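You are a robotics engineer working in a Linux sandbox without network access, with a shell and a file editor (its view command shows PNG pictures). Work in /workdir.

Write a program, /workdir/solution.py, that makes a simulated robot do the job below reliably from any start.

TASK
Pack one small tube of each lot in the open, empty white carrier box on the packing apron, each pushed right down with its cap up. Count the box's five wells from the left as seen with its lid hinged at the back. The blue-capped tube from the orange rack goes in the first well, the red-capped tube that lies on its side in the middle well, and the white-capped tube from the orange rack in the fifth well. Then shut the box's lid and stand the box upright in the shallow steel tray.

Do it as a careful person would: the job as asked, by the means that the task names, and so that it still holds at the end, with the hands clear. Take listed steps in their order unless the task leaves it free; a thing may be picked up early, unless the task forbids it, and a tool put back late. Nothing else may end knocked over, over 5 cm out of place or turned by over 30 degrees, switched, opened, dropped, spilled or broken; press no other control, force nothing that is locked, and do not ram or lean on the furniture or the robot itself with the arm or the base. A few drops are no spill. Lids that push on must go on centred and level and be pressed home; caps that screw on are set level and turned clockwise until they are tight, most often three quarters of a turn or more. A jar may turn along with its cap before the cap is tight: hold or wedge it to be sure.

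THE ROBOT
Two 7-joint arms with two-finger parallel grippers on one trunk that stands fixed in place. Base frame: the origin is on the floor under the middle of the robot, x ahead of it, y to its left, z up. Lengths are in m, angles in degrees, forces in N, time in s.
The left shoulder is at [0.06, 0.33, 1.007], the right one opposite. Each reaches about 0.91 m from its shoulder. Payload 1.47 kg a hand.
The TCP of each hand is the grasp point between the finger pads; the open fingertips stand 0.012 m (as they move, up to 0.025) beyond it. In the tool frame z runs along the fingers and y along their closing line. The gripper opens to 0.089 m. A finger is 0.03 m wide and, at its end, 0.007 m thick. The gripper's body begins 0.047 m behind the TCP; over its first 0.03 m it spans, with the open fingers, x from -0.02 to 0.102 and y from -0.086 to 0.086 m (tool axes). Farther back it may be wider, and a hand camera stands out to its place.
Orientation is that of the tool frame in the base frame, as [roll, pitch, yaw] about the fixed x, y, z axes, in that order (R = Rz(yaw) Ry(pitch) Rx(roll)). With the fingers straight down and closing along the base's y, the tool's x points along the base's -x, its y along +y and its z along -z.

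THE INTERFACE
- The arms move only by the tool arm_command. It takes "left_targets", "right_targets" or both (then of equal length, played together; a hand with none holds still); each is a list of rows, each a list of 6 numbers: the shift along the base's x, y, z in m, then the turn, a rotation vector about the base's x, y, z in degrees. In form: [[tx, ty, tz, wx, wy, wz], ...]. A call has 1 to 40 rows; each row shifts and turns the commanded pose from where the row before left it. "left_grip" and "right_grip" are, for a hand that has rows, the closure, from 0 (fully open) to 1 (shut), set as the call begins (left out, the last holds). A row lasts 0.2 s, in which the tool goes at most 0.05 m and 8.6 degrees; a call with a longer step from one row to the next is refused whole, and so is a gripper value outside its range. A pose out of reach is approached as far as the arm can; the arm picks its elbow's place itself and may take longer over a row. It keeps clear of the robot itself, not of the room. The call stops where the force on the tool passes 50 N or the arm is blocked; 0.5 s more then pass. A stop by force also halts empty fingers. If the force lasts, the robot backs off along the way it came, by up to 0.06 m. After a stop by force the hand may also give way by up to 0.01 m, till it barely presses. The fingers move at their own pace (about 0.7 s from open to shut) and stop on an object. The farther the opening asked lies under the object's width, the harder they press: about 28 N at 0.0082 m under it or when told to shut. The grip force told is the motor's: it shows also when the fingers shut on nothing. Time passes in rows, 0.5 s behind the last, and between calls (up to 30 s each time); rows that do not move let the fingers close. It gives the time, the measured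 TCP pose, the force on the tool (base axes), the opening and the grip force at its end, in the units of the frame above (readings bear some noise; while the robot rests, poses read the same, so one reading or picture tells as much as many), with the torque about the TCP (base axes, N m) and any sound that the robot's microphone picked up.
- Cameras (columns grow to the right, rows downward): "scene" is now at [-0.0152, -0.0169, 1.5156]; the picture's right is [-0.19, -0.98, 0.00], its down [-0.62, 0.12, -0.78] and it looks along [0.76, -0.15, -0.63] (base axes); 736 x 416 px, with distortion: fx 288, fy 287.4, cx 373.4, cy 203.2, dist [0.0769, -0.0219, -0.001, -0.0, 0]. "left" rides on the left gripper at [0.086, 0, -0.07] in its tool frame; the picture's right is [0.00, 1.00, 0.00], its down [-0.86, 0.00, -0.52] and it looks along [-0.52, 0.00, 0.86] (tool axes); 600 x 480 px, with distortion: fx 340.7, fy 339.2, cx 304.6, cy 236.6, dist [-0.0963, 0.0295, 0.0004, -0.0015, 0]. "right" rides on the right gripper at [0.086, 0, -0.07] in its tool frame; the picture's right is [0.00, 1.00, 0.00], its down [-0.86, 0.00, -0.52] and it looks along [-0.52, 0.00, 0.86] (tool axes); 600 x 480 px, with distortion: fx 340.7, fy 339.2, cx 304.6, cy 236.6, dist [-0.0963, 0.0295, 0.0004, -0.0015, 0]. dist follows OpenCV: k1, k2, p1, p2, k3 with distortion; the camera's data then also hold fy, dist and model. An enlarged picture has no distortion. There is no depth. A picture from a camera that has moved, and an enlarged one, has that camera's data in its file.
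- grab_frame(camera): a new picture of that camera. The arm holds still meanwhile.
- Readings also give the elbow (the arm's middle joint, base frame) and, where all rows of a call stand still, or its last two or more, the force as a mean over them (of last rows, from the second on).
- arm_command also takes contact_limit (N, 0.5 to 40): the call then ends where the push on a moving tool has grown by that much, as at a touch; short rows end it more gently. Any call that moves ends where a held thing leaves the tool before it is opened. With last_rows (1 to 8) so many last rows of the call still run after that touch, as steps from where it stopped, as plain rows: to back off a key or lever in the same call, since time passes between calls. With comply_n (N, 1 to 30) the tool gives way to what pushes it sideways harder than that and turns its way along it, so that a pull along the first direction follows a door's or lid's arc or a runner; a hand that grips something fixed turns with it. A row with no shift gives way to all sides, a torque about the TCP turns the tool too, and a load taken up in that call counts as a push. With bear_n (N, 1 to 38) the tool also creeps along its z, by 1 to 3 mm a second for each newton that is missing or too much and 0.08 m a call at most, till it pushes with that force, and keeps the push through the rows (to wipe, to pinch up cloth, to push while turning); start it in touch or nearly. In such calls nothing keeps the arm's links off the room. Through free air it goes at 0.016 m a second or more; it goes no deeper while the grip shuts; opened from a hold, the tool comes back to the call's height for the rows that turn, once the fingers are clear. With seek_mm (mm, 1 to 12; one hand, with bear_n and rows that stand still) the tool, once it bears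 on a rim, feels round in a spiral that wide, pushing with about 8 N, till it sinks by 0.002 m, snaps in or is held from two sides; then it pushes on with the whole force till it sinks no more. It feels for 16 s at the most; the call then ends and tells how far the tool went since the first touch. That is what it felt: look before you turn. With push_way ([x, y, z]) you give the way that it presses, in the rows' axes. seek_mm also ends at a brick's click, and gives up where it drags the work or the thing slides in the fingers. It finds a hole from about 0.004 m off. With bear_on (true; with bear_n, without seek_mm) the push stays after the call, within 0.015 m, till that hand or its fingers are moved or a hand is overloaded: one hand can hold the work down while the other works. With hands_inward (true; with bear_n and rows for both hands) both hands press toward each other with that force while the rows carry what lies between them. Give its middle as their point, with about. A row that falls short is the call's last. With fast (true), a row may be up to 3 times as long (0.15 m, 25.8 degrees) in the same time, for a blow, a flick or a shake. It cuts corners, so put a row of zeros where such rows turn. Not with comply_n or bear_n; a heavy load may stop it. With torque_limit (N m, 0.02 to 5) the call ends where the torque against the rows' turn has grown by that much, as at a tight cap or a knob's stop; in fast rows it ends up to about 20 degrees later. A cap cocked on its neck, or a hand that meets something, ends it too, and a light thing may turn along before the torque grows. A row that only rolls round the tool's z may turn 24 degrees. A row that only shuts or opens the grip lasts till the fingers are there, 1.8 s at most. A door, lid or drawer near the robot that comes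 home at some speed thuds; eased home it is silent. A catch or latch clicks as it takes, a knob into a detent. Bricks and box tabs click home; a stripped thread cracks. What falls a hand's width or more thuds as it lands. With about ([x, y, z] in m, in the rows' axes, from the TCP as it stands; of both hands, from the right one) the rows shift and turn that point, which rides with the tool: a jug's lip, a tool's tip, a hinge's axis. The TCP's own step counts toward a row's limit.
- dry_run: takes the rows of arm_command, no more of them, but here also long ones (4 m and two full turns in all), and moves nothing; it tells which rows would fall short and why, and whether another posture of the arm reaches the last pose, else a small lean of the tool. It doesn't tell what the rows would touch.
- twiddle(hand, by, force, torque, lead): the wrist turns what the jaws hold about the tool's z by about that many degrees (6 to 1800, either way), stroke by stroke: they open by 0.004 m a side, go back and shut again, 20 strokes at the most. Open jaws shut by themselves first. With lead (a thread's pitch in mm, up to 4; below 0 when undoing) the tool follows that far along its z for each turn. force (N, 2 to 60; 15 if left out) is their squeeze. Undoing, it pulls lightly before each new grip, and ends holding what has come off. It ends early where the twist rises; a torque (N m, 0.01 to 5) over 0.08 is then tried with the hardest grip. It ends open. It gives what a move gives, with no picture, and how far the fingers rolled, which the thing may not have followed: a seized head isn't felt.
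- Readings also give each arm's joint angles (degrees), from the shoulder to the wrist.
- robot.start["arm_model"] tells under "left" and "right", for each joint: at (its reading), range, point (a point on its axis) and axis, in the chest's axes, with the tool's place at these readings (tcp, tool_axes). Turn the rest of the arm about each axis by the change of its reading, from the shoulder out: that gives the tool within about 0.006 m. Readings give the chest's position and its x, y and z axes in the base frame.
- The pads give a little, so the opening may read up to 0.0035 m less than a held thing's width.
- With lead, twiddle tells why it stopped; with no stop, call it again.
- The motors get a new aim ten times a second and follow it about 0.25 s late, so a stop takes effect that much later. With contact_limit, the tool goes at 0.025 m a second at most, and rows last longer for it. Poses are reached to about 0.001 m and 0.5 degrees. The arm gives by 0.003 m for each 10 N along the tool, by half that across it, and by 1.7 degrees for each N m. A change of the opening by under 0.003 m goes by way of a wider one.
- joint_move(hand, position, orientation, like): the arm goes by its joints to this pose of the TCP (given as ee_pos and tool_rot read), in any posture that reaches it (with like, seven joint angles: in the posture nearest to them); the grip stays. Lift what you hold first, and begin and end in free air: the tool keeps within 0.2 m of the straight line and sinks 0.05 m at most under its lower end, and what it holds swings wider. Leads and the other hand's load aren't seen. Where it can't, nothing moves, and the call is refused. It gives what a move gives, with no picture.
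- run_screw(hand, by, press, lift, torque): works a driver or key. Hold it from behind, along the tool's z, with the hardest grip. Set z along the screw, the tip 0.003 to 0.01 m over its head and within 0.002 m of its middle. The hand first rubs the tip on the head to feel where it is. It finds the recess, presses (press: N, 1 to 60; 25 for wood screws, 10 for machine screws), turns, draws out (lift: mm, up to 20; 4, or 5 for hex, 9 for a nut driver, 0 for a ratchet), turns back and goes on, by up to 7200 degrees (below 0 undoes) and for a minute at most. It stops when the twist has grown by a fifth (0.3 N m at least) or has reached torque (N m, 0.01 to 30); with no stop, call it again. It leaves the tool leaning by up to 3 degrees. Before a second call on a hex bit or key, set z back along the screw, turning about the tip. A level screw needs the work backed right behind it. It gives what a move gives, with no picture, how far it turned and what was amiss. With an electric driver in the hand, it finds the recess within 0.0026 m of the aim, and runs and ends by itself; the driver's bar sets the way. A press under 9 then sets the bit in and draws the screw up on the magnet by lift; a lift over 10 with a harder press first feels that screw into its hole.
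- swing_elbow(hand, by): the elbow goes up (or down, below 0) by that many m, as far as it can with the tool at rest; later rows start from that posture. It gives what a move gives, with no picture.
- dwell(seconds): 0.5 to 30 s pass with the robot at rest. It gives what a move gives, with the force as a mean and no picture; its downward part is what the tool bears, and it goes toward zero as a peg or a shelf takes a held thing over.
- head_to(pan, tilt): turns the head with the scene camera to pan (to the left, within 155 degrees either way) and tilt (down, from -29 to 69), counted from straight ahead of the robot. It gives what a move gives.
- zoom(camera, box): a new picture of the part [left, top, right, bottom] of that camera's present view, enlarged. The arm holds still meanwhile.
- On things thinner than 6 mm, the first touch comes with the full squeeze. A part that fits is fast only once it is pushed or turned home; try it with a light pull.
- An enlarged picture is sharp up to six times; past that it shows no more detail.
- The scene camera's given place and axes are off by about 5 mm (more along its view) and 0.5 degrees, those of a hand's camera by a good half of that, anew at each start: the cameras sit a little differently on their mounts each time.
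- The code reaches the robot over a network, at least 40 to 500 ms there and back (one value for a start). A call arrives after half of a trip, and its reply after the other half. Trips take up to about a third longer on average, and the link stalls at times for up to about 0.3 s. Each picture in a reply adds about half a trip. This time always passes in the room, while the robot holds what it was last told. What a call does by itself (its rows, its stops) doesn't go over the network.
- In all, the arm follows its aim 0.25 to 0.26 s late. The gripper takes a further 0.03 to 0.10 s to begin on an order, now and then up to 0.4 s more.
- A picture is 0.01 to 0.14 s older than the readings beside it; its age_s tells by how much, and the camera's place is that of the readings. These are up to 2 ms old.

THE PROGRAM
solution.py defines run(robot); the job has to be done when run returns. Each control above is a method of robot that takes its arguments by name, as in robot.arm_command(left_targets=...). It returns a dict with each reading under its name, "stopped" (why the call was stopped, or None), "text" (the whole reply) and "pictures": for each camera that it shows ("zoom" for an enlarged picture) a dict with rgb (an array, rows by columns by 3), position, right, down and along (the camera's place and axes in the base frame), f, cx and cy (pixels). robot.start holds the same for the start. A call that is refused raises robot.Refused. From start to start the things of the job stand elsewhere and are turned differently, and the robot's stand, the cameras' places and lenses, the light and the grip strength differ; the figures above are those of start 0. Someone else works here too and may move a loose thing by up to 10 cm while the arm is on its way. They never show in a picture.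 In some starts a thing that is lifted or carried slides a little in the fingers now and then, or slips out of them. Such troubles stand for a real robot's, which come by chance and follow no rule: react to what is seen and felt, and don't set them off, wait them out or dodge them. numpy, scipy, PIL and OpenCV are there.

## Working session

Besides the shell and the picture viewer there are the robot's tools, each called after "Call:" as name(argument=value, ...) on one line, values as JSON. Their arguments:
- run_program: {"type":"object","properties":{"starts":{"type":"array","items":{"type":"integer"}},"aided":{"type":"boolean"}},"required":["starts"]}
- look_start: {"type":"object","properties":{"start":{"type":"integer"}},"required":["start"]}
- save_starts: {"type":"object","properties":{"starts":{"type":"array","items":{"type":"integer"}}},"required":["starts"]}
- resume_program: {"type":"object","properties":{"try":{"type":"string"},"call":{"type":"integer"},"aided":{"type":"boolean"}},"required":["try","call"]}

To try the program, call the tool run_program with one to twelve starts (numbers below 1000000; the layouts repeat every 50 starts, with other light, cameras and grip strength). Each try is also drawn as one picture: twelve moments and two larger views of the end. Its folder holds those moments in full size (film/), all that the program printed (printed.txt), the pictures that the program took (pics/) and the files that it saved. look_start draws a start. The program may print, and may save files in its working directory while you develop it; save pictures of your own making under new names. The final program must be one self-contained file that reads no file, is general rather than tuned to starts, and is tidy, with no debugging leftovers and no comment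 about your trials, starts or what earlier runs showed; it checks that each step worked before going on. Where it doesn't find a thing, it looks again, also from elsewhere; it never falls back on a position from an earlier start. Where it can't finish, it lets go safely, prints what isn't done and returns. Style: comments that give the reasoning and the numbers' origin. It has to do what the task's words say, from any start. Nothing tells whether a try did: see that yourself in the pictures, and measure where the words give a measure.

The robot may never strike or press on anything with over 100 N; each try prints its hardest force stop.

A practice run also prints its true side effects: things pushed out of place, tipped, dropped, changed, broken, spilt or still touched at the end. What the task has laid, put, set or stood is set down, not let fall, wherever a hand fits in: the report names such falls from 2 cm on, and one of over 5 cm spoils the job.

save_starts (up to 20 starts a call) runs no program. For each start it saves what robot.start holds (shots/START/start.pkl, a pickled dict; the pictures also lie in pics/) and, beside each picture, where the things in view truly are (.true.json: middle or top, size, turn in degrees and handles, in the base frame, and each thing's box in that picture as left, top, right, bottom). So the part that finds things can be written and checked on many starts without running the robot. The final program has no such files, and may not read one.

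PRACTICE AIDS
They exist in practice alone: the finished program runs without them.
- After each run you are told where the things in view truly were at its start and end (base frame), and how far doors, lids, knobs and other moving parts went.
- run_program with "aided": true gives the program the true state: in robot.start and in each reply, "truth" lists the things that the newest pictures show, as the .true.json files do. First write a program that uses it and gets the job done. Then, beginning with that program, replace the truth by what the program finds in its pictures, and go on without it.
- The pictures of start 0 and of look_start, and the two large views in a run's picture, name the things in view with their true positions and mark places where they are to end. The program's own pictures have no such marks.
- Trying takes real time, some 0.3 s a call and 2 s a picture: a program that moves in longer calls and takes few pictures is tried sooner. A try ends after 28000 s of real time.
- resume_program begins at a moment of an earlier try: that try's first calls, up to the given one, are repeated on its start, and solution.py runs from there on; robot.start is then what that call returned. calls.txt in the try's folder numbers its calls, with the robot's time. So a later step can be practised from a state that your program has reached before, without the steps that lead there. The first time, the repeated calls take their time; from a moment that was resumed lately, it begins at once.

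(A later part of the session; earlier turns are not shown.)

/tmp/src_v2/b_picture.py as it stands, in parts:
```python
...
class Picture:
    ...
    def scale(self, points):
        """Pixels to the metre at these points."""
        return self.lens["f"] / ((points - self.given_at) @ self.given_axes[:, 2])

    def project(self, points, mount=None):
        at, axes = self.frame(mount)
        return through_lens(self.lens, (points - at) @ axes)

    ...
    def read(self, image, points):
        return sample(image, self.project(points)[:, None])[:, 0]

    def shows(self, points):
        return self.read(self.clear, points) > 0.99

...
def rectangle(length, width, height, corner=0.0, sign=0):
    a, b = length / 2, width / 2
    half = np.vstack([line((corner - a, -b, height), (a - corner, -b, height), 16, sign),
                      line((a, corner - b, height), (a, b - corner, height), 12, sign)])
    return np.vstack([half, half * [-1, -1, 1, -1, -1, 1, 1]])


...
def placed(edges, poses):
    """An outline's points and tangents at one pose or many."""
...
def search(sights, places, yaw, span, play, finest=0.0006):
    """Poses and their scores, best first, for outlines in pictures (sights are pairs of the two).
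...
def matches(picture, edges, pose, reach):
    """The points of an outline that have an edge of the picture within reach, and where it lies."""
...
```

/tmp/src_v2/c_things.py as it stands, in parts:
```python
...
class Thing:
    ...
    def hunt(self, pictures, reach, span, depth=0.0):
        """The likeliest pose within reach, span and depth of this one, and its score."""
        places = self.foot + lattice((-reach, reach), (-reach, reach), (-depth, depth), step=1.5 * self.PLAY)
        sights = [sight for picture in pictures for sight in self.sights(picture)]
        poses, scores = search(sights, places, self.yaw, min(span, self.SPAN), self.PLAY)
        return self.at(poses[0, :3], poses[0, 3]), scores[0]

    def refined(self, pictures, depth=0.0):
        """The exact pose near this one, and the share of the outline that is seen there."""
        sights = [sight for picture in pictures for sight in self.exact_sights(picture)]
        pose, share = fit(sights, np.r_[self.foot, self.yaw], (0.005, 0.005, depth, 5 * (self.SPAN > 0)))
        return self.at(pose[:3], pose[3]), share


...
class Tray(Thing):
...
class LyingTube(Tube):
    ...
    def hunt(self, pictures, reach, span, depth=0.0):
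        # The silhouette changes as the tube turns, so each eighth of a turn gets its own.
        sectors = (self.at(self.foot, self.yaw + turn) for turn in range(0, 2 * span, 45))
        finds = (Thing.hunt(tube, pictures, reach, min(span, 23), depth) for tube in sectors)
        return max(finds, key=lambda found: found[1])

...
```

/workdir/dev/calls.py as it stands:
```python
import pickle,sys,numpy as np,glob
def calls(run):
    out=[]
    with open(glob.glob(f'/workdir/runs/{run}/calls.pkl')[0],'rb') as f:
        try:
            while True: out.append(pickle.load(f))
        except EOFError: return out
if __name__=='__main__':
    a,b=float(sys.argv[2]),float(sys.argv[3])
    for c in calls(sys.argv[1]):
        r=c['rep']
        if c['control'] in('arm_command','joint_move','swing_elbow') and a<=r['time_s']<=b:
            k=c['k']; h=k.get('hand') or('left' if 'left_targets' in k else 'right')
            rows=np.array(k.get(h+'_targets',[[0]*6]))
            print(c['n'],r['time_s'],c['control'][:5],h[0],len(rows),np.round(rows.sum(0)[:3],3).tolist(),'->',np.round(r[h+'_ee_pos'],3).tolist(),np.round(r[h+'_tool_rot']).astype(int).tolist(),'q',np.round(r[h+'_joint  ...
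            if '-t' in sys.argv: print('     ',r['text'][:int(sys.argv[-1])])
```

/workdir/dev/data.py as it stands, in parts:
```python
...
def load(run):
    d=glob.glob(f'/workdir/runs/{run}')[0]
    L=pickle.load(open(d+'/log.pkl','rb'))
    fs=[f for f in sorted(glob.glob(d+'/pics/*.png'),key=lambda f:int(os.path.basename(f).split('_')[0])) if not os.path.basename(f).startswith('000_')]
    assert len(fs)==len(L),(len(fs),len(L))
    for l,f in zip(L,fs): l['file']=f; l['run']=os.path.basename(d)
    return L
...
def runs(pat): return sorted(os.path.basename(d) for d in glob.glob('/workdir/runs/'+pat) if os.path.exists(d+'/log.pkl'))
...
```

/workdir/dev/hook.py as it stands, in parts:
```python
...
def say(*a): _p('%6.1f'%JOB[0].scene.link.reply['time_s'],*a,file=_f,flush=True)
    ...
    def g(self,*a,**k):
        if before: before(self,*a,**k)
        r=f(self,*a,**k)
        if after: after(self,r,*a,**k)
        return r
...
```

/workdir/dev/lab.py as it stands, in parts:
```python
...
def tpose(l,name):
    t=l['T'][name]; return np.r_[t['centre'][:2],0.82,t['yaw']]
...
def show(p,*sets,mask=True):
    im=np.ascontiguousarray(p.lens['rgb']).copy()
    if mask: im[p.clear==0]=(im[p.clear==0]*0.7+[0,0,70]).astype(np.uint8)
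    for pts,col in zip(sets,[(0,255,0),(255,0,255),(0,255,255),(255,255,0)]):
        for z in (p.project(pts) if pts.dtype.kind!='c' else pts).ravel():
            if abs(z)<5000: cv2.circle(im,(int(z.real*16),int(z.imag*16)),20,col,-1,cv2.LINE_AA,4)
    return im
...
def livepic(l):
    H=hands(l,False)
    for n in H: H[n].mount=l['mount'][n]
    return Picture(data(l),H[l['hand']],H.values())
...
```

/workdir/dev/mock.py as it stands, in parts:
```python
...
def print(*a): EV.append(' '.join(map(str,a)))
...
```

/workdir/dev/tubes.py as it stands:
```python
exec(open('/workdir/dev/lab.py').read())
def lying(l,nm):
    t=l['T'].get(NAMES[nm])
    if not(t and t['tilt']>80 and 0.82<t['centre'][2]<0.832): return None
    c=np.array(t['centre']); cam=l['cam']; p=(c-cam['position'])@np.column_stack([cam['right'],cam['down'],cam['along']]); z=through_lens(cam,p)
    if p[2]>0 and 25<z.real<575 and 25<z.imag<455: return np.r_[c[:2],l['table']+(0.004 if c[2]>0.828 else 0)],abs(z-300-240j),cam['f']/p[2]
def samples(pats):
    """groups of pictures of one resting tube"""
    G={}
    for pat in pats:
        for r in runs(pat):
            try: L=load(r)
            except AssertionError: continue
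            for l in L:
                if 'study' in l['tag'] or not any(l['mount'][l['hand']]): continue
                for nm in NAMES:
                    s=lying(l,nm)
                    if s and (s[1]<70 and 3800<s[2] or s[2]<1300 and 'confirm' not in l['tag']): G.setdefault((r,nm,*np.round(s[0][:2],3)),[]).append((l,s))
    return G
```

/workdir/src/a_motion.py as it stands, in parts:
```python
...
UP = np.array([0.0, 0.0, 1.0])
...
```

```bash
cd /workdir; python3 dev/calls.py 041_start83 60 135 | cut -c1-220; grep -n "took\|SET_DOWN\|MOVE" runs/041_start83/say.txt | head; grep "Tray" runs/041_start89/say.txt | cut -c1-200
```

```text
33 69.0 arm_c l 27 [0.04, 0.049, 0.032] -> [0.683, 0.086, 0.967] [-180, 0, -157] q [12, 46, 18, 51, -13, 84, -130] el [0.3, 0.26, 1.17] 
36 75.2 arm_c l 7 [-0.001, 0.002, -0.075] -> [0.682, 0.089, 0.892] [-180, 0, -156] q [11, 46, 18, 65, -13, 72, -129] el [0.3, 0.27, 1.17] 
37 76.4 arm_c l 1 [0.0, -0.0, -0.0] -> [0.682, 0.088, 0.891] [-180, 0, -156] q [11, 46, 18, 65, -13, 71, -129] el [0.3, 0.27, 1.17] 
38 77.5 arm_c l 1 [0.0, -0.0, 0.0] -> [0.683, 0.088, 0.892] [180, 0, -157] q [11, 46, 18, 64, -13, 72, -129] el [0.3, 0.27, 1.18] 
39 79.7 arm_c l 6 [-0.0, 0.0, -0.025] -> [0.682, 0.088, 0.867] [-180, 0, -156] q [10, 47, 18, 67, -14, 68, -129] el [0.3, 0.27, 1.17] 
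40 81.6 arm_c l 1 [0.0, 0.0, 0.0] -> [0.682, 0.088, 0.868] [-180, 0, -156] q [10, 46, 18, 67, -14, 68, -128] el [0.3, 0.27, 1.17] 
41 83.4 arm_c l 1 [0.0, 0.0, 0.007] -> [0.682, 0.088, 0.874] [-180, 0, -156] q [10, 46, 18, 67, -14, 69, -128] el [0.3, 0.27, 1.17] 
42 90.0 arm_c l 28 [-0.141, -0.028, -0.0] -> [0.541, 0.06, 0.874] [-180, 0, 0] q [36, 21, -8, 105, 4, 54, 26] el [0.19, 0.24, 1.26] 
43 91.9 arm_c l 7 [-0.0, -0.0, -0.012] -> [0.541, 0.06, 0.868] [-180, 0, 0] q [36, 22, -8, 106, 4, 53, 27] el [0.19, 0.24, 1.26] stopped in row 5 (left hand): the force on the tool changed 
44 93.3 arm_c l 1 [0.0, 0.0, 0.0] -> [0.541, 0.06, 0.868] [-180, 0, 0] q [36, 22, -8, 106, 4, 53, 27] el [0.19, 0.24, 1.26] 
45 95.2 arm_c l 5 [-0.0, -0.001, 0.098] -> [0.541, 0.059, 0.968] [-180, 0, 0] q [36, 16, -8, 97, 2, 68, 28] el [0.17, 0.26, 1.28] 
48 98.7 arm_c l 1 [0.0, 0.0, 0.023] -> [0.54, 0.061, 0.988] [-180, 0, 0] q [36, 15, -8, 95, 2, 71, 28] el [0.17, 0.26, 1.28] 
49 101.9 joint l 1 [0, 0, 0] -> [0.5, 0.46, 1.05] [180, -35, 0] q [-21, -26, 1, 141, 22, 33, -34] el [-0.01, 0.3, 1.3] 
50 106.4 arm_c l 12 [0.043, -0.4, -0.083] -> [0.543, 0.061, 0.967] [-180, -25, 0] q [-32, 8, 66, 120, -33, 40, 55] el [0.14, 0.32, 1.29] 
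53 112.7 arm_c l 6 [-0.001, -0.001, -0.074] -> [0.542, 0.06, 0.892] [180, -25, 0] q [-23, 18, 57, 123, -52, 35, 70] el [0.19, 0.33, 1.28] 
54 113.9 arm_c l 1 [0.001, 0.001, 0.0] -> [0.543, 0.06, 0.892] [180, -25, 0] q [-23, 18, 57, 123, -52, 35, 70] el [0.19, 0.33, 1.28] 
55 116.0 arm_c l 6 [-0.001, 0.0, -0.025] -> [0.542, 0.059, 0.866] [-180, -25, 0] q [-19, 21, 52, 123, -59, 34, 76] el [0.2, 0.33, 1.27] 
56 117.9 arm_c l 1 [0.0, 0.0, 0.0] -> [0.542, 0.06, 0.867] [-180, -25, 0] q [-19, 21, 52, 124, -58, 34, 76] el [0.2, 0.33, 1.27] 
57 119.2 arm_c l 1 [0.0, 0.0, 0.007] -> [0.541, 0.06, 0.874] [-180, -25, 0] q [-20, 20, 53, 124, -57, 34, 74] el [0.2, 0.33, 1.27] 
58 124.8 arm_c l 23 [0.076, -0.23, 0.001] -> [0.618, -0.169, 0.873] [180, -25, 0] q [24, 58, 42, 61, -60, 63, 72] el [0.29, 0.19, 1.13] 
59 127.0 arm_c l 6 [-0.0, -0.001, -0.011] -> [0.618, -0.17, 0.867] [180, -25, 0] q [24, 58, 41, 62, -61, 61, 72] el [0.29, 0.19, 1.13] stopped in row 6 (left hand): the force on the tool changed 
60 128.4 arm_c l 1 [0.0, 0.0, 0.0] -> [0.618, -0.17, 0.867] [180, -25, 0] q [24, 58, 41, 62, -61, 62, 72] el [0.29, 0.19, 1.13] 
61 130.5 arm_c l 5 [-0.001, 0.0, 0.1] -> [0.617, -0.171, 0.966] [-180, -25, 0] q [28, 54, 42, 51, -56, 73, 65] el [0.27, 0.17, 1.15] 
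64 134.1 arm_c l 1 [0.0, 0.0, 0.024] -> [0.617, -0.172, 0.991] [-180, -25, 0] q [30, 54, 42, 46, -55, 76, 62] el [0.27, 0.17, 1.14] 
28:  49.8 MOVE box
31:  81.6    took left box opening 0.0784 yaw 204 lean 0 twist -135
32:  90.0    SET_DOWN left [0.541, 0.06, 0.867] yaw 0 lean 0 twist 29 [36.2, 21.2, -7.8, 105.3, 3.6, 53.8, 26.3]
36: 101.9 MOVE box
39: 117.9    took left box opening 0.0781 yaw -0 lean 25 twist 29
40: 124.8    SET_DOWN left [0.618, -0.17, 0.867] yaw 0 lean 25 twist 42 [24.5, 57.9, 41.6, 61.1, -60.5, 62.8, 71.6]
61: 197.2    took right blue opening 0.0130 yaw 4 lean 30 twist -8
78: 284.8    took left red opening 0.0126 yaw -96 lean 60 twist -70
94: 367.1    took right white opening 0.0127 yaw 10 lean 30 twist -8
108: 447.0    took left box opening 0.0211 yaw -90 lean 55 twist -51
  11.2    #3 survey/recognise Tray tray [0.594, -0.013, 0.825] -87 share 0.98 looks True n1 err [-0.05  7.28] -179.9 tilt 0 z 0.828
  11.2    #3 survey/recognise Tray tray [0.596, -0.012, 0.818] -87 share 0.80 looks True n1 err [1.51 8.18] -179.5 tilt 0 z 0.828
 419.2    #52 stand_in_tray/confirm/recognise Tray tray [0.595, -0.017, 0.819] -87 share 0.71 looks True n1 err [1.14 2.64] -179.9 tilt 0 z 0.828
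 419.2    #52 stand_in_tray/confirm/recognise Tray tray [0.594, -0.012, 0.822] -87 share 0.77 looks True n1 err [0.43 7.88] -179.7 tilt 0 z 0.828
 440.7    #54 stand_in_tray/move/confirm/recognise Tray tray [0.594, -0.019, 0.821] -86 share 0.84 looks True n1 err [0.3  0.59] -179.1 tilt 0 z 0.828
 440.7    #54 stand_in_tray/move/confirm/recognise Tray tray [0.594, -0.013, 0.821] -86 share 0.80 looks True n1 err [-0.17  7.26] -179.0 tilt 0 z 0.828
 457.3    #56 stand_in_tray/confirm/recognise Tray tray [0.594, -0.018, 0.821] -87 share 0.79 looks True n1 err [0.49 2.18] -179.6 tilt 0 z 0.828
 457.3    #56 stand_in_tray/confirm/recognise Tray tray [0.594, -0.019, 0.82] -86 share 0.64 looks True n1 err [0.25 0.75] -178.9 tilt 0 z 0.828
```

```bash
cd /workdir; cat dev/lab.py | head -60; cat dev/evt.py | head -40; python3 - <<'EOF'
import glob,re,numpy as np
E=[]
for p in sorted(glob.glob('/workdir/runs/0[34]*/say.txt')):
    best={}
    for l in open(p):
        m=re.search(r'#(\d+) (\S+) Tray tray .* share ([\d.]+) .*err \[\s*(\S+)\s+([-\d.]+)\s*\]',l)
        if m:
            k=int(m[1]);v=(float(m[3]),np.hypot(float(m[4]),float(m[5])),m[2])
            best[k]=max(best.get(k,v),v)
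    E+=[(v[1],v[0],p.split('/')[-2],k,v[2]) for k,v in best.items() if v[0]>0.6 and v[1]<25]
print(len(E),np.percentile([e[0] for e in E],[50,80,90,95,99]))
for e in sorted(E)[-14:]:print(e)
EOF
```

```text
import sys,time; sys.path.insert(0,'/workdir/dev')
from data import *
import os
for _f in sorted(glob.glob('/workdir/src/[a-c]_*.py')): exec(compile(open(_f).read(),_f,'exec'))
np.set_printoptions(precision=2,suppress=True,linewidth=200)
START=pickle.load(open("/workdir/shots/0/start.pkl","rb")); EXTRA={k:START[k] for k in("arm_model","chest position")}
class FL:
    reply=None
MOUNTS=pickle.load(open('/workdir/p/mounts.pkl','rb')) if os.path.exists('/workdir/p/mounts.pkl') else {}
_B={}
def bias(r,n):
    if (r,n) not in _B:
        d=[]
        for l in load(r):
            if l['hand']==n:
                k=FL(); k.reply=dict(l['rep'],pictures=dict(left=0,right=0),**{k:v for k,v in EXTRA.items() if k not in l["rep"]}); d.append(l['cam']['position']-Hand(k,n).place(CAMERA))
        _B[r,n]=np.median(d,0)
    return _B[r,n]
_S={}
def steel(r,n):
    if (r,n) not in _S: _S[r,n]=np.log(np.median(data([l for l in load(r) if l['hand']==n][0])['rgb'][100:300,100:500].reshape(-1,3),0)+12)
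    return _S[r,n]
def hands(l,cal=True):
    k=FL(); k.reply=dict(l['rep'],pictures=dict(left=0,right=0),**{k:v for k,v in EXTRA.items() if k not in l["rep"]}); H={n:Hand(k,n) for n in('left','right')}
    for n in H: H[n].offsets=[bias(l['run'],n)]; H[n].steel=steel(l['run'],n)
    if cal:
        for n in H: H[n].mount=MOUNTS.get((l['run'],n),np.zeros(6)).copy()
    return H
def pic(l,cal=True):
    H=hands(l,cal); return Picture(data(l),H[l['hand']],H.values())
def tpose(l,name):
    t=l['T'][name]; return np.r_[t['centre'][:2],0.82,t['yaw']]
NAMES={'blue':'small tube','red':'red-capped old-lot tube','white':'racked small tube'}
def show(p,*sets,mask=True):
    im=np.ascontiguousarray(p.lens['rgb']).copy()
    if mask: im[p.clear==0]=(im[p.clear==0]*0.7+[0,0,70]).astype(np.uint8)
    for pts,col in zip(sets,[(0,255,0),(255,0,255),(0,255,255),(255,255,0)]):
        for z in (p.project(pts) if pts.dtype.kind!='c' else pts).ravel():
            if abs(z)<5000: cv2.circle(im,(int(z.real*16),int(z.imag*16)),20,col,-1,cv2.LINE_AA,4)
    return im
def pick(pat,tag):
    import re
    return [l for r in runs(pat) for l in load(r) if re.fullmatch(tag,l['tag'])]
def world(edges,pose):
    P,T=placed(edges,pose); return np.column_stack([P,T,edges[:,6]])
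def livepic(l):
    H=hands(l,False)
    for n in H: H[n].mount=l['mount'][n]
    return Picture(data(l),H[l['hand']],H.values())
def overlay(l,thing,depth=0.0):
    p=livepic(l); t,share=thing.refined([p],depth); good=[];bad=[]
    for q,e in t.sights(p):
        pose=np.r_[t.foot,t.yaw]; P=placed(e,pose)[0]
        _,ee,found,nrm=matches(q,e,pose,0.0007); ok=np.abs(((q.project(placed(ee,pose)[0])-found)/nrm).real)<0.00042
        G=placed(ee[ok],pose)[0]; good.append(G); bad.append(np.array([x for x in P if not len(G) or np.linalg.norm(G-x,axis=1).min()>1e-6]).reshape(-1,3))
    return label(show(p,np.vstack(good),np.vstack(bad+[P[:1]+1])),f"{l['run'][:3]}/{l['run'][9:]} {l['tag'][-24:]} {share:.2f}")
exec(open('/workdir/dev/tubes.py').read())
REF=pickle.load(open('/workdir/p/ref.pkl','rb'))
G=samples(['023*','022*','020*','024*'])
POS=[(k,l,s) for k,v in G.items() for l,s in v if s[2]>3000 and k in REF]
NEG=[]
for r in ('022_start0','022_start3'):
    for l in load(r):
        if l['tag']=='survey/recognise' and l['rep']['time_s']>240:
            p=l['cam']; 
            if p['f']>1300:
                d=np.array(p['along'])+np.array(p['right'])*(300-p['cx'])/p['f']+np.array(p['down'])*(240-p['cy'])/p['f']; at=p['position']+d*(0.83-p['position'][2])/d[2]
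                if all(np.linalg.norm(at[:2]-l['T'][n]['centre'][:2])>0.05 for n in NAMES.values() if n in l['T']) and all(np.linalg.norm(at[:2]-a[:2])>0.012 for _,a in NEG): NEG.append((l,np.r_[at[:2],0.82]))
def ev(names,verbose=False,neg=True):
    rng=np.random.default_rng(0); bad=[]
    for nm in names:
        R=[]
        for k,l,s in POS:
            if k[1]!=nm: continue
            p=livepic(l); t=LyingTube(s[0]+np.r_[rng.uniform(-0.007,0.007,2),0],0,nm)
            t,sc=t.hunt([p],0.012,180); t,sh=t.refined([p]); ok=t.looks_right(p)
            e=np.linalg.norm(t.foot[:2]-s[0][:2])*1000; ey=abs(wrap(t.yaw-REF[k][1])); R.append((sh,e,ey,ok,sc))
            if e>3 or ey>5 or sh<0.6 or not ok: bad.append((l,t))
        R=np.array(R); good=(R[:,1]<3)&(R[:,2]<5)
        N=[]
        for l,at in NEG*neg:
            p=livepic(l); t,sc=LyingTube(at,0,nm).hunt([p],0.012,180); t,sh=t.refined([p]); N.append((sh*t.looks_right(p),sc*t.looks_right(p)))
        print(nm,len(R),'wrong',(~good).sum(),np.round(R[~good,0],2),'colour fails',(R[good,3]==0).sum(),'share',np.round(np.percentile(R[good,0],[0,10,50]),2),'score',np.round(np.percentile(R[good,4],[0,10,50]),2),'err',np.round(np.percentile(R[good,1],[50,90]),1),'neg',np.round(np.sort(N,0)[-3:].T,2).tolist() if neg else '',flush=True)
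    return bad
181 [1.35591298 2.15712772 3.22374006 5.06448418 7.40248206]
(np.float64(4.34028800887683), 1.0, '035_start21', 3, 'survey/recognise')
(np.float64(4.5030878294787895), 1.0, '030_start101', 3, 'survey/recognise')
(np.float64(4.835255939451396), 1.0, '041_start74', 3, 'survey/recognise')
(np.float64(4.870564648990915), 1.0, '041_start116', 3, 'survey/recognise')
(np.float64(5.064484179065031), 0.97, '040_start19', 3, 'survey/recognise')
(np.float64(5.129054493763934), 0.96, '030_start108', 4, 'survey/recognise')
(np.float64(5.210153548601039), 0.98, '041_start81', 3, 'survey/recognise')
(np.float64(5.227925018590072), 0.8, '041_start72', 3, 'survey/recognise')
(np.float64(5.366796064692602), 1.0, '041_start76', 4, 'survey/recognise')
(np.float64(6.2105152765289935), 0.8, '030_start103', 4, 'survey/recognise')
(np.float64(7.162681062283871), 1.0, '041_start85', 4, 'survey/recognise')
(np.float64(7.280171701271887), 0.98, '041_start89', 3, 'survey/recognise')
(np.float64(7.89172351264285), 0.77, '041_start89', 52, 'stand_in_tray/confirm/recognise')
(np.float64(17.296661527589652), 0.94, '041_start83', 3, 'survey/recognise')
```

```bash
cd /workdir; cat dev/data.py; cat > /tmp/t1.py <<'EOF'
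exec(open('/workdir/dev/lab.py').read())
ims=[]
for r,k in(('041_start83',3),('041_start89',3),('041_start89',52),('041_start85',4)):
    L=load(r); l=L[k]; p=livepic(l); t=L[k+1]['things']['tray']; print(t,l['T']['steel tray'])
    ims.append(show(p,placed(Tray.EDGES,tpose(l,'steel tray'))[0],placed(Tray.EDGES,np.r_[Tray(t[1],t[2],'').refined([p],0.012)[0].foot,t[2]])[0]))
cv2.imwrite('/tmp/m.png',np.vstack([np.hstack([cv2.resize(i,(600,480)) for i in ims[k:k+2]]) for k in(0,2)])[...,::-1])
EOF
python3 /tmp/t1.py; grep Tray runs/041_start83/say.txt | head -2
```

```text
import pickle,glob,cv2,numpy as np,os,sys
sys.path.insert(0,'/workdir')
def load(run):
    d=glob.glob(f'/workdir/runs/{run}')[0]
    L=pickle.load(open(d+'/log.pkl','rb'))
    fs=[f for f in sorted(glob.glob(d+'/pics/*.png'),key=lambda f:int(os.path.basename(f).split('_')[0])) if not os.path.basename(f).startswith('000_')]
    assert len(fs)==len(L),(len(fs),len(L))
    for l,f in zip(L,fs): l['file']=f; l['run']=os.path.basename(d)
    return L
def data(l):
    return dict(l['cam'],rgb=cv2.imread(l['file'])[...,::-1])
def runs(pat): return sorted(os.path.basename(d) for d in glob.glob('/workdir/runs/'+pat) if os.path.exists(d+'/log.pkl'))
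def sheet(ims,cols,out='/tmp/m.png',width=1800):
    H=max(i.shape[0] for i in ims); W=max(i.shape[1] for i in ims); rows=(len(ims)+cols-1)//cols
    M=np.zeros((rows*H,cols*W,3),np.uint8)
    for k,i in enumerate(ims):
        r,c=divmod(k,cols); M[r*H:r*H+i.shape[0],c*W:c*W+i.shape[1]]=i if i.ndim==3 else i[...,None]
    s=min(1,width/M.shape[1])
    if s<1: M=cv2.resize(M,None,fx=s,fy=s,interpolation=cv2.INTER_AREA)
    cv2.imwrite(out,M[...,::-1])
def label(im,t):
    im=np.ascontiguousarray(im).copy(); cv2.putText(im,t,(4,20),0,0.65,(0,255,0),2); return im
if __name__=='__main__':
    import re
    ims=[label(data(l)['rgb'],l['run'][:3]+'/'+l['run'][9:]+' '+l['tag']+' '+os.path.basename(l['file'])[:3]) for r in runs(sys.argv[1]) for l in load(r) if re.fullmatch(sys.argv[2],l['tag'])]
    a=int(sys.argv[4]) if len(sys.argv)>4 else 0; n=int(sys.argv[5]) if len(sys.argv)>5 else 16
    print(len(ims)); sheet(ims[a:a+n],int(sys.argv[3]))
('Tray', array([ 0.54, -0.07,  0.82]), 22.348595971179947) {'name': 'steel tray', 'centre': [0.54, -0.05, 0.828], 'size': [0.13, 0.09, 0.016], 'yaw': 23.0, 'tilt': 0, 'foot_top_z': [0.82, 0.836]}
('Tray', array([ 0.59, -0.01,  0.82]), -86.86020834851324) {'name': 'steel tray', 'centre': [0.594, -0.02, 0.828], 'size': [0.13, 0.09, 0.016], 'yaw': 93.0, 'tilt': 0, 'foot_top_z': [0.82, 0.836]}
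('Tray', array([ 0.59, -0.01,  0.82]), -86.74434515743356) {'name': 'steel tray', 'centre': [0.594, -0.02, 0.828], 'size': [0.13, 0.09, 0.016], 'yaw': 93.0, 'tilt': 0, 'foot_top_z': [0.82, 0.836]}
('Tray', array([ 0.57, -0.14,  0.82]), -26.225031626104908) {'name': 'steel tray', 'centre': [0.563, -0.135, 0.828], 'size': [0.13, 0.09, 0.016], 'yaw': 154.0, 'tilt': 0, 'foot_top_z': [0.82, 0.836]}
  12.7    #3 survey/recognise Tray tray [0.54, -0.067, 0.828] 22 share 0.94 looks True n1 err [ -0.48 -17.29] -0.7 tilt 0 z 0.828
  12.7    #3 survey/recognise Tray tray [0.543, -0.056, 0.819] 31 share 0.26 looks True n1 err [ 3.21 -6.14] 7.9 tilt 0 z 0.828
```

View /tmp/m.png

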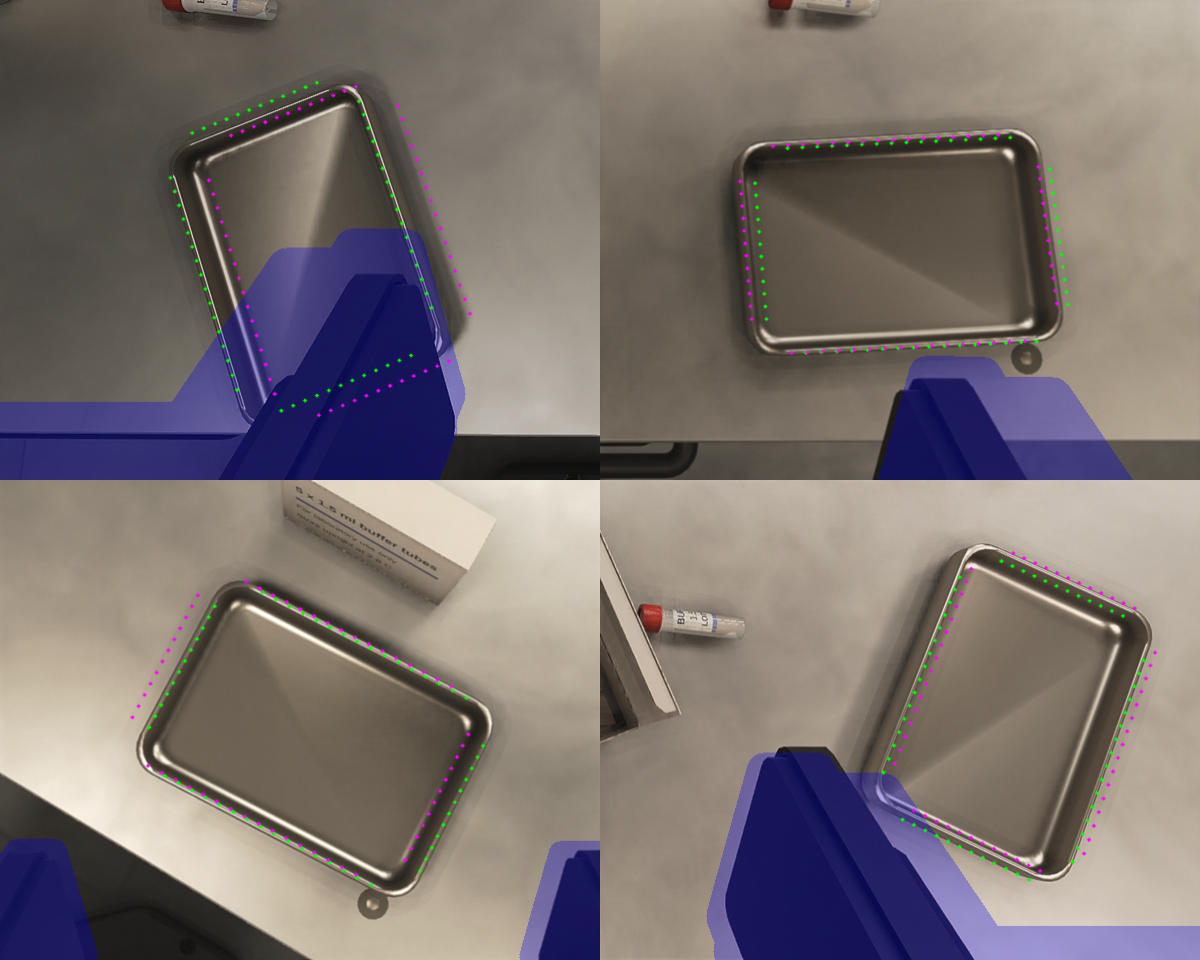

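```bash
cd /workdir; cat > dev/evtray.py <<'EOF'
exec(open('/workdir/dev/lab.py').read())
import re
SM=[]
for r in runs('03[4-9]*')+runs('04*'):
    try: L=load(r)
    except AssertionError: continue
    ks=sorted({int(m[1]) for m in re.finditer(r'#(\d+) \S+ Tray tray',open(f'/workdir/runs/{r}/say.txt').read())})
    for k in ks:
        l=L[k]
        if 'steel tray' not in l['T']: continue
        l['live']=l['mount']; l['final']=L[-1]['mount']; l['mount']=l['final']; p=livepic(l); T=tpose(l,'steel tray'); z=p.project(T[:3])
        l['pos']=abs(z-300-240j)<90; l['cal']=bool(np.any(l['live'][l['hand']]))
        if not l['pos']:
            c=l['cam']; d=np.array(c['along'])+np.array(c['right'])*(300-c['cx'])/c['f']+np.array(c['down'])*(240-c['cy'])/c['f']; T=np.r_[(c['position']+d*(0.835-c['position'][2])/d[2])[:2],0.82,0]
        l['at']=T; SM.append(l)
def ev(tag):
    rng=np.random.default_rng(0); R=[];N=[];bad=[]
    for l in SM:
        l['mount']=l['live']; p=livepic(l); T=l['at']; depth=0 if l['cal'] else 0.012
        t=Tray(T[:3]+np.r_[rng.uniform(-0.007,0.007,2),0],T[3]+rng.uniform(-2,2),'tray'); sv='survey' in l['tag']
        fits=[g.refined([p],depth or t.VAGUE) for g in(t.hunt([p],0.012,180 if sv and not l['pos'] else 10,depth)[0],t)]
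        f,sh=max(fits,key=lambda f:f[1])
        if not l['pos']: N.append((round(float(sh),2),round(float(np.linalg.norm(f.foot[:2]-tpose(l,'steel tray')[:2])),3))); continue
        l['mount']=l['final']; q=livepic(l)
        e=abs(p.project(f.crown)-q.project(T[:3]+UP*0.016))/p.scale(f.crown)*1000
        R.append((e,1000*np.linalg.norm(f.foot[:2]-T[:2]),sh,l['cal']))
        if e>3 or sh<0.62: bad.append((l,f,e,sh))
    R=np.array(R)
    for c in(0,1):
        S=R[R[:,3]==c]; print(tag,'cal',c,len(S),'pic err',np.percentile(S[:,0],[50,90,97,100]),'world',np.percentile(S[:,1],[50,90,100]),'share',np.percentile(S[:,2],[0,3,10,50]),flush=True)
    print('   neg',sorted(N)[-6:]); return bad
EOF
cat > /tmp/t2.py <<'EOF'
exec(open('/workdir/dev/evtray.py').read())
print(len(SM),sum(l['pos'] for l in SM))
P=[(livepic(l),l['at']) for l in SM if l['pos']][::2]
for h in(0.004,0.005,0.0065,0.015):
    out=[]
    for d in np.arange(0,0.014,0.0005) if h<0.01 else np.arange(-0.001,0.005,0.0005):
        row=[]
        for sg in(0,1,-1):
            e=rectangle(0.13-2*d,0.09-2*d,h,corner=max(0.004,0.0135-d),sign=sg)
            row.append(np.mean([len(matches(p,e,T,0.0005)[1])/max(1,p.shows(placed(e,T)[0]).sum()) for p,T in P[::2]]))
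        out.append(f'{1000*d:.1f}:'+'/'.join('%.0f'%(100*x) for x in row))
    print(h,*out)
ev('now')
EOF
time python3 /tmp/t2.py
```

```text
128 83
0.004 0.0:51/38/16 0.5:50/44/7 1.0:65/62/4 1.5:67/66/2 2.0:45/42/3 2.5:20/17/3 3.0:24/17/7 3.5:28/17/11 4.0:29/11/18 4.5:33/6/27 5.0:38/3/34 5.5:48/7/41 6.0:60/13/47 6.5:65/29/36 7.0:63/45/19 7.5:58/44/16 8.0:47/26/22 8.5:35/14/21 9.0:31/6/25 9.5:28/2/26 10.0:21/2/20 10.5:10/1/9 11.0:6/1/5 11.5:5/1/4 12.0:5/1/4 12.5:4/1/4 13.0:5/2/3 13.5:4/2/2
0.005 0.0:60/45/18 0.5:47/40/8 1.0:58/56/4 1.5:72/70/3 2.0:55/51/4 2.5:24/21/3 3.0:19/16/3 3.5:25/18/7 4.0:29/16/13 4.5:34/8/27 5.0:37/4/34 5.5:45/4/41 6.0:53/8/45 6.5:62/23/39 7.0:67/42/26 7.5:60/45/17 8.0:52/32/21 8.5:38/18/20 9.0:30/10/20 9.5:27/3/25 10.0:24/1/23 10.5:13/1/12 11.0:7/1/6 11.5:4/1/3 12.0:5/1/4 12.5:5/1/4 13.0:5/2/3 13.5:5/2/2
0.0065 0.0:73/54/22 0.5:54/46/9 1.0:54/48/6 1.5:69/65/4 2.0:69/65/4 2.5:34/32/2 3.0:19/16/3 3.5:19/16/3 4.0:24/20/4 4.5:31/13/18 5.0:38/7/31 5.5:44/3/41 6.0:49/5/44 6.5:61/14/47 7.0:65/31/35 7.5:64/42/23 8.0:50/33/17 8.5:44/27/17 9.0:35/17/18 9.5:29/6/23 10.0:26/2/24 10.5:20/1/19 11.0:10/1/9 11.5:7/1/6 12.0:6/1/6 12.5:6/2/4 13.0:5/2/3 13.5:4/1/3
0.015 -1.0:55/50/6 -0.5:82/69/19 0.0:83/47/53 0.5:82/25/71 1.0:72/24/54 1.5:79/59/24 2.0:81/75/6 2.5:55/54/0 3.0:28/28/0 3.5:39/39/1 4.0:52/50/2 4.5:41/35/5
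now cal 0 17 pic err [1.75 3.74 5.56 6.55] world [4.6  5.64 9.84] share [0.51 0.61 0.78 0.98]
now cal 1 66 pic err [ 1.11  2.31  3.64 14.12] world [ 1.12  2.37 11.2 ] share [0.43 0.58 0.78 0.95]
   neg [(0.4, 0.039), (0.43, 0.179), (0.43, 0.189), (0.46, 0.198), (0.48, 0.192), (0.5, 0.198)]
real	0m39.568s
user	0m38.624s
sys	0m0.841s
```

```bash
cd /workdir; cat > /tmp/t3.py <<'EOF'
exec(open('/workdir/dev/evtray.py').read())
def R(d,h,s): return rectangle(0.13-2*d,0.09-2*d,h,corner=max(0.006,0.0135-d),sign=s)
M=dict(A=[R(.0015,.015,0),R(.007,.005,0)],B=[R(-.0005,.015,1),R(.002,.015,1),R(.007,.005,0)],C=[R(.002,.015,1),R(.007,.005,0)],D=[R(.002,.015,1)],E=[R(0,.015,0),R(.002,.015,0),R(.007,.005,0)],F=[R(0,.015,0),R(.002,.015,1),R(.007,.005,0)],G=[R(0,.015,0),R(.007,.005,0)],H=[R(0,.015,0),R(.002,.015,0)])
for k in sys.argv[1]:
    Tray.EDGES=np.vstack(M[k]); ev(k)
EOF
export OMP_NUM_THREADS=1; python3 /tmp/t3.py ABCD > /tmp/1.txt & python3 /tmp/t3.py EFGH > /tmp/2.txt; wait; cat /tmp/1.txt /tmp/2.txt
```

```text
A cal 0 17 pic err [1.52 2.47 3.02 3.23] world [3.47 5.41 9.33] share [0.47 0.53 0.6  0.7 ]
A cal 1 66 pic err [1.2  2.28 5.92 6.34] world [1.26 1.86 6.93] share [0.4  0.5  0.58 0.74]
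   neg [(0.28, 0.171), (0.3, 0.031), (0.3, 0.129), (0.34, 0.026), (0.42, 0.198), (0.43, 0.202)]
B cal 0 17 pic err [2.16 3.57 4.72 5.32] world [ 5.33  8.81 15.12] share [0.35 0.39 0.43 0.57]
B cal 1 66 pic err [0.44 3.85 4.9  7.27] world [0.43 4.82 7.56] share [0.28 0.33 0.53 0.74]
   neg [(0.28, 0.2), (0.28, 0.207), (0.29, 0.129), (0.29, 0.207), (0.33, 0.04), (0.36, 0.029)]
C cal 0 17 pic err [1.46 3.62 4.73 5.33] world [ 3.5   5.92 14.64] share [0.42 0.45 0.48 0.64]
C cal 1 66 pic err [0.54 2.21 9.18 9.32] world [0.53 2.26 9.41] share [0.2  0.42 0.5  0.69]
   neg [(0.28, 0.179), (0.29, 0.144), (0.42, 0.035), (0.42, 0.2), (0.42, 0.207), (0.43, 0.202)]
D cal 0 17 pic err [ 1.53  3.91  7.55 10.64] world [ 3.58 10.97 15.74] share [0.54 0.6  0.73 0.92]
D cal 1 66 pic err [ 0.48  5.2   9.87 10.81] world [ 0.45  5.12 13.22] share [0.38 0.58 0.77 0.88]
   neg [(0.37, 0.128), (0.38, 0.039), (0.39, 0.034), (0.54, 0.2), (0.55, 0.207), (0.55, 0.208)]
E cal 0 17 pic err [1.34 2.07 2.51 2.89] world [3.65 4.76 5.62] share [0.35 0.41 0.47 0.69]
E cal 1 66 pic err [0.49 1.59 2.71 7.23] world [0.44 2.   7.63] share [0.26 0.3  0.49 0.71]
   neg [(0.26, 0.184), (0.27, 0.189), (0.27, 0.201), (0.32, 0.193), (0.34, 0.04), (0.35, 0.033)]
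F cal 0 17 pic err [1.64 2.78 3.48 4.06] world [ 3.5   5.11 12.94] share [0.37 0.38 0.42 0.65]
F cal 1 66 pic err [0.44 1.41 1.92 4.53] world [0.42 2.09 5.3 ] share [0.26 0.3  0.52 0.71]
   neg [(0.21, 0.207), (0.23, 0.193), (0.26, 0.127), (0.32, 0.187), (0.33, 0.046), (0.35, 0.033)]
G cal 0 17 pic err [1.43 3.55 6.41 8.51] world [4.46 6.45 8.21] share [0.43 0.5  0.58 0.67]
G cal 1 66 pic err [0.83 4.29 5.67 6.31] world [0.84 5.12 6.27] share [0.29 0.35 0.59 0.73]
   neg [(0.29, 0.187), (0.29, 0.206), (0.3, 0.127), (0.33, 0.035), (0.33, 0.187), (0.43, 0.187)]
H cal 0 17 pic err [1.39 2.56 3.08 3.3 ] world [ 4.3   6.33 11.54] share [0.43 0.46 0.51 0.79]
H cal 1 66 pic err [0.51 1.78 2.06 4.67] world [0.49 1.68 5.28] share [0.34 0.47 0.66 0.82]
   neg [(0.31, 0.131), (0.35, 0.192), (0.36, 0.184), (0.37, 0.034), (0.37, 0.194), (0.41, 0.041)]
```

```bash
cd /workdir; cat > /tmp/t3.py <<'EOF'
exec(open('/workdir/dev/evtray.py').read().replace("rng.uniform(-0.007,0.007,2)","rng.uniform(-0.009,0.009,2)").replace("for l in SM:\n        l['mount']=l['live']","for l in SM+[l for l in SM if l['pos'] and not l['cal']]*2:\n        l['mount']=l['live']"))
def R(d,h,s): return rectangle(0.13-2*d,0.09-2*d,h,corner=max(0.006,0.0135-d),sign=s)
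M=dict(N=[R(.0015,.015,0)],A=[R(.0015,.015,0),R(.007,.005,0)],E=[R(0,.015,0),R(.002,.015,0),R(.007,.005,0)],F=[R(0,.015,0),R(.002,.015,1),R(.007,.005,0)],H=[R(0,.015,0),R(.002,.015,0)],I=[R(0,.015,0),R(.002,.015,1)])
Tray.exact_sights=lambda s,p:[(p,R(.0015,.015,0))]
for k in sys.argv[1]:
    Tray.EDGES=np.vstack(M[k]); b=ev(k); print('  ',[(l['run'][4:],l['tag'][-22:-10],round(e),round(float(s),2)) for l,f,e,s in b])
EOF
export OMP_NUM_THREADS=1; python3 /tmp/t3.py NAE > /tmp/1.txt & python3 /tmp/t3.py FHI > /tmp/2.txt; wait; cat /tmp/1.txt /tmp/2.txt
```

```text
N cal 0 51 pic err [ 1.75  4.48  6.56 12.06] world [ 4.6   6.05 17.75] share [0.51 0.51 0.82 0.98]
N cal 1 66 pic err [ 1.12  2.24  7.45 14.11] world [ 1.12  2.34 11.21] share [0.43 0.58 0.78 0.95]
   neg [(0.4, 0.039), (0.43, 0.179), (0.43, 0.189), (0.48, 0.192), (0.5, 0.198), (0.52, 0.198)]
   [('start37', 'survey', 1, 0.43), ('start37', 'survey', 3, 0.51), ('start116', 'survey', 3, 1.0), ('start70', 'survey', 7, 0.98), ('start74', 'survey', 4, 1.0), ('start85', 'move/confirm', 7, 0.88), ('start87', 'survey', 10, 0.61), ('start87', 'survey', 14, 0.59), ('start87', 'survey', 0, 0.48), ('start87', 'move/confirm', 7, 0.88), ('start37', 'survey', 3, 0.51), ('start116', 'survey', 3, 1.0), ('start70', 'survey', 7, 0.98), ('start72', 'survey', 4, 0.86), ('start74', 'survey', 4, 1.0), ('start37', 'survey', 3, 0.51), ('start116', 'survey', 3, 1.0), ('start70', 'survey', 7, 0.98), ('start74', 'survey', 4, 1.0), ('start83', 'survey', 12, 0.89)]
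A cal 0 51 pic err [1.52 2.87 6.16 8.76] world [ 3.48  7.35 11.35] share [0.51 0.51 0.78 0.97]
A cal 1 66 pic err [1.34 2.7  6.37 7.32] world [1.38 2.15 7.06] share [0.41 0.51 0.78 0.9 ]
   neg [(0.33, 0.128), (0.34, 0.128), (0.42, 0.033), (0.43, 0.183), (0.45, 0.04), (0.5, 0.198)]
   [('start21', 'move/confirm', 3, 0.86), ('start37', 'survey', 1, 0.41), ('start37', 'move/confirm', 6, 0.9), ('start37', 'survey', 1, 0.51), ('start37', 'move/confirm', 6, 0.9), ('start81', 'survey', 3, 1.0), ('start81', 'move/confirm', 7, 0.83), ('start85', 'move/confirm', 7, 0.88), ('start87', 'survey', 3, 0.51), ('start87', 'survey', 3, 0.51), ('start87', 'survey', 3, 0.51), ('start87', 'move/confirm', 6, 0.88), ('start37', 'survey', 1, 0.51), ('start167', 'survey', 9, 0.96), ('start70', 'survey', 7, 0.71), ('start32', 'survey', 4, 0.98), ('start37', 'survey', 1, 0.51), ('start87', 'survey', 6, 0.82)]
E cal 0 51 pic err [1.49 1.99 4.48 8.52] world [3.69 5.12 8.49] share [0.48 0.5  0.79 0.98]
E cal 1 66 pic err [0.73 3.29 7.36 8.61] world [0.73 4.18 8.03] share [0.41 0.46 0.71 0.86]
   neg [(0.39, 0.04), (0.4, 0.035), (0.41, 0.201), (0.5, 0.189), (0.5, 0.194), (0.52, 0.197)]
   [('start37', 'survey', 3, 0.41), ('start37', 'tray/confirm', 7, 0.82), ('start37', 'survey', 1, 0.48), ('start167', 'survey', 9, 0.96), ('start72', 'tray/confirm', 8, 0.75), ('start81', 'move/confirm', 7, 0.83), ('start85', 'move/confirm', 7, 0.88), ('start87', 'survey', 2, 0.46), ('start87', 'survey', 4, 0.48), ('start87', 'survey', 2, 0.46), ('start87', 'move/confirm', 7, 0.88), ('start37', 'survey', 9, 0.51), ('start72', 'survey', 4, 0.86), ('start32', 'survey', 4, 0.98), ('start37', 'survey', 1, 0.48)]
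F cal 0 51 pic err [1.41 1.99 6.5  9.2 ] world [3.57 5.26 8.49] share [0.43 0.5  0.77 0.97]
F cal 1 66 pic err [0.58 2.29 6.92 8.61] world [0.6  2.48 7.06] share [0.41 0.46 0.71 0.85]
   neg [(0.32, 0.235), (0.32, 0.235), (0.37, 0.128), (0.39, 0.044), (0.4, 0.035), (0.43, 0.183)]
   [('start21', 'tray/confirm', 0, 0.55), ('start37', 'survey', 3, 0.41), ('start37', 'tray/confirm', 7, 0.82), ('start37', 'survey', 4, 0.43), ('start167', 'survey', 9, 0.96), ('start81', 'move/confirm', 7, 0.83), ('start87', 'survey', 2, 0.46), ('start87', 'survey', 4, 0.48), ('start87', 'survey', 2, 0.46), ('start87', 'move/confirm', 7, 0.88), ('start37', 'survey', 9, 0.51), ('start72', 'survey', 4, 0.86), ('start32', 'survey', 4, 0.98), ('start37', 'survey', 9, 0.48)]
H cal 0 51 pic err [1.5  3.26 4.42 8.52] world [ 4.26  8.   12.28] share [0.48 0.5  0.79 0.98]
H cal 1 66 pic err [0.6  2.27 6.92 8.61] world [0.65 2.48 7.06] share [0.41 0.46 0.71 0.84]
   neg [(0.38, 0.036), (0.39, 0.04), (0.41, 0.201), (0.43, 0.183), (0.43, 0.189), (0.5, 0.193)]
   [('start21', 'tray/confirm', 0, 0.55), ('start37', 'survey', 3, 0.41), ('start37', 'tray/confirm', 7, 0.82), ('start37', 'survey', 1, 0.48), ('start6', 'survey', 4, 0.96), ('start116', 'survey', 3, 1.0), ('start167', 'survey', 9, 0.96), ('start81', 'move/confirm', 7, 0.83), ('start87', 'survey', 2, 0.46), ('start87', 'survey', 4, 0.48), ('start87', 'survey', 2, 0.46), ('start87', 'move/confirm', 7, 0.88), ('start19', 'survey', 4, 0.94), ('start37', 'survey', 9, 0.51), ('start6', 'survey', 4, 0.96), ('start116', 'survey', 3, 1.0), ('start32', 'survey', 4, 0.98), ('start37', 'survey', 2, 0.48), ('start116', 'survey', 3, 1.0), ('start83', 'survey', 3, 0.82)]
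I cal 0 51 pic err [ 1.14  3.26 10.5  10.76] world [ 4.    6.08 15.46] share [0.51 0.52 0.79 0.98]
I cal 1 66 pic err [0.59 3.28 8.65 9.92] world [ 0.57  4.18 11.13] share [0.41 0.48 0.71 0.84]
   neg [(0.34, 0.198), (0.36, 0.039), (0.42, 0.034), (0.43, 0.178), (0.43, 0.188), (0.48, 0.192)]
   [('start21', 'tray/confirm', 0, 0.55), ('start37', 'survey', 3, 0.41), ('start37', 'tray/confirm', 7, 0.82), ('start37', 'survey', 10, 0.51), ('start167', 'survey', 9, 0.96), ('start81', 'move/confirm', 7, 0.83), ('start87', 'survey', 10, 0.61), ('start87', 'survey', 4, 0.48), ('start87', 'survey', 9, 0.41), ('start87', 'move/confirm', 7, 0.88), ('start37', 'survey', 11, 0.54), ('start72', 'survey', 4, 0.86), ('start32', 'survey', 4, 0.98), ('start37', 'survey', 11, 0.51), ('start83', 'survey', 3, 0.82)]
```

```bash
cd /workdir; sed -i '/^Tray.exact_sights/d' /tmp/t3.py; sed -i 's/sh<0.62/sh<0.5/' dev/evtray.py; export OMP_NUM_THREADS=1; python3 /tmp/t3.py EI > /tmp/1.txt & python3 /tmp/t3.py FH > /tmp/2.txt; wait; cat /tmp/1.txt /tmp/2.txt
```

```text
E cal 0 51 pic err [1.39 2.09 3.11 3.54] world [3.68 4.89 7.01] share [0.33 0.35 0.47 0.7 ]
E cal 1 66 pic err [0.46 1.44 1.92 4.59] world [0.42 1.92 5.3 ] share [0.25 0.29 0.51 0.71]
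   neg [(0.24, 0.195), (0.28, 0.189), (0.28, 0.201), (0.31, 0.197), (0.34, 0.04), (0.35, 0.033)]
   [('start37', 'survey', 1, 0.47), ('start37', 'survey', 3, 0.27), ('start37', 'survey', 1, 0.35), ('start37', 'survey', 0, 0.49), ('start37', 'move/confirm', 0, 0.48), ('start78', 'move/confirm', 1, 0.48), ('start83', 'survey', 1, 0.48), ('start87', 'survey', 2, 0.25), ('start87', 'survey', 2, 0.33), ('start87', 'survey', 2, 0.29), ('start87', 'move/confirm', 5, 0.68), ('start37', 'survey', 1, 0.35), ('start37', 'survey', 3, 0.5), ('start83', 'survey', 1, 0.46), ('start37', 'survey', 1, 0.47), ('start37', 'survey', 2, 0.33), ('start37', 'survey', 0, 0.48), ('start83', 'survey', 4, 0.49)]
I cal 0 51 pic err [ 1.03  2.03 10.8  11.06] world [ 3.73  5.68 15.48] share [0.31 0.35 0.49 0.81]
I cal 1 66 pic err [0.45 1.45 8.84 9.  ] world [0.43 1.61 8.73] share [0.27 0.29 0.66 0.81]
   neg [(0.28, 0.126), (0.28, 0.128), (0.29, 0.128), (0.33, 0.036), (0.33, 0.04), (0.36, 0.191)]
   [('start37', 'survey', 1, 0.49), ('start37', 'survey', 2, 0.27), ('start37', 'survey', 11, 0.31), ('start87', 'survey', 9, 0.37), ('start87', 'survey', 9, 0.29), ('start87', 'survey', 9, 0.29), ('start37', 'survey', 1, 0.49), ('start37', 'survey', 11, 0.31), ('start32', 'survey', 11, 0.74), ('start37', 'survey', 1, 0.49), ('start37', 'survey', 11, 0.4)]
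F cal 0 51 pic err [1.53 2.74 4.11 4.16] world [ 3.56  5.52 12.82] share [0.34 0.35 0.4  0.65]
F cal 1 66 pic err [0.41 1.41 1.92 4.59] world [0.4  2.09 5.3 ] share [0.27 0.28 0.53 0.71]
   neg [(0.21, 0.128), (0.23, 0.127), (0.23, 0.193), (0.33, 0.046), (0.33, 0.187), (0.35, 0.033)]
   [('start37', 'survey', 1, 0.4), ('start37', 'survey', 3, 0.27), ('start37', 'survey', 1, 0.39), ('start37', 'survey', 4, 0.37), ('start37', 'survey', 2, 0.4), ('start37', 'move/confirm', 0, 0.48), ('start87', 'survey', 2, 0.27), ('start87', 'survey', 2, 0.33), ('start87', 'survey', 2, 0.28), ('start87', 'move/confirm', 5, 0.68), ('start37', 'survey', 1, 0.4), ('start37', 'survey', 4, 0.34), ('start37', 'survey', 3, 0.43), ('start37', 'survey', 1, 0.4), ('start37', 'survey', 4, 0.34), ('start37', 'survey', 1, 0.41)]
H cal 0 51 pic err [1.46 3.08 3.3  3.85] world [ 4.55  7.31 11.51] share [0.43 0.44 0.49 0.79]
H cal 1 66 pic err [0.43 1.73 2.04 4.66] world [0.43 1.64 5.27] share [0.31 0.47 0.67 0.82]
   neg [(0.29, 0.2), (0.3, 0.183), (0.3, 0.188), (0.35, 0.192), (0.37, 0.034), (0.41, 0.041)]
   [('start37', 'survey', 1, 0.49), ('start37', 'survey', 2, 0.31), ('start37', 'survey', 2, 0.43), ('start6', 'survey', 3, 0.79), ('start116', 'survey', 3, 0.81), ('start87', 'survey', 2, 0.47), ('start87', 'survey', 2, 0.47), ('start87', 'survey', 2, 0.45), ('start87', 'move/confirm', 5, 0.67), ('start37', 'survey', 1, 0.49), ('start37', 'survey', 2, 0.43), ('start37', 'survey', 4, 0.52), ('start6', 'survey', 3, 0.79), ('start116', 'survey', 3, 0.82), ('start81', 'survey', 3, 0.82), ('start37', 'survey', 1, 0.48), ('start37', 'survey', 2, 0.45), ('start6', 'survey', 3, 0.79), ('start116', 'survey', 3, 0.81)]
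```

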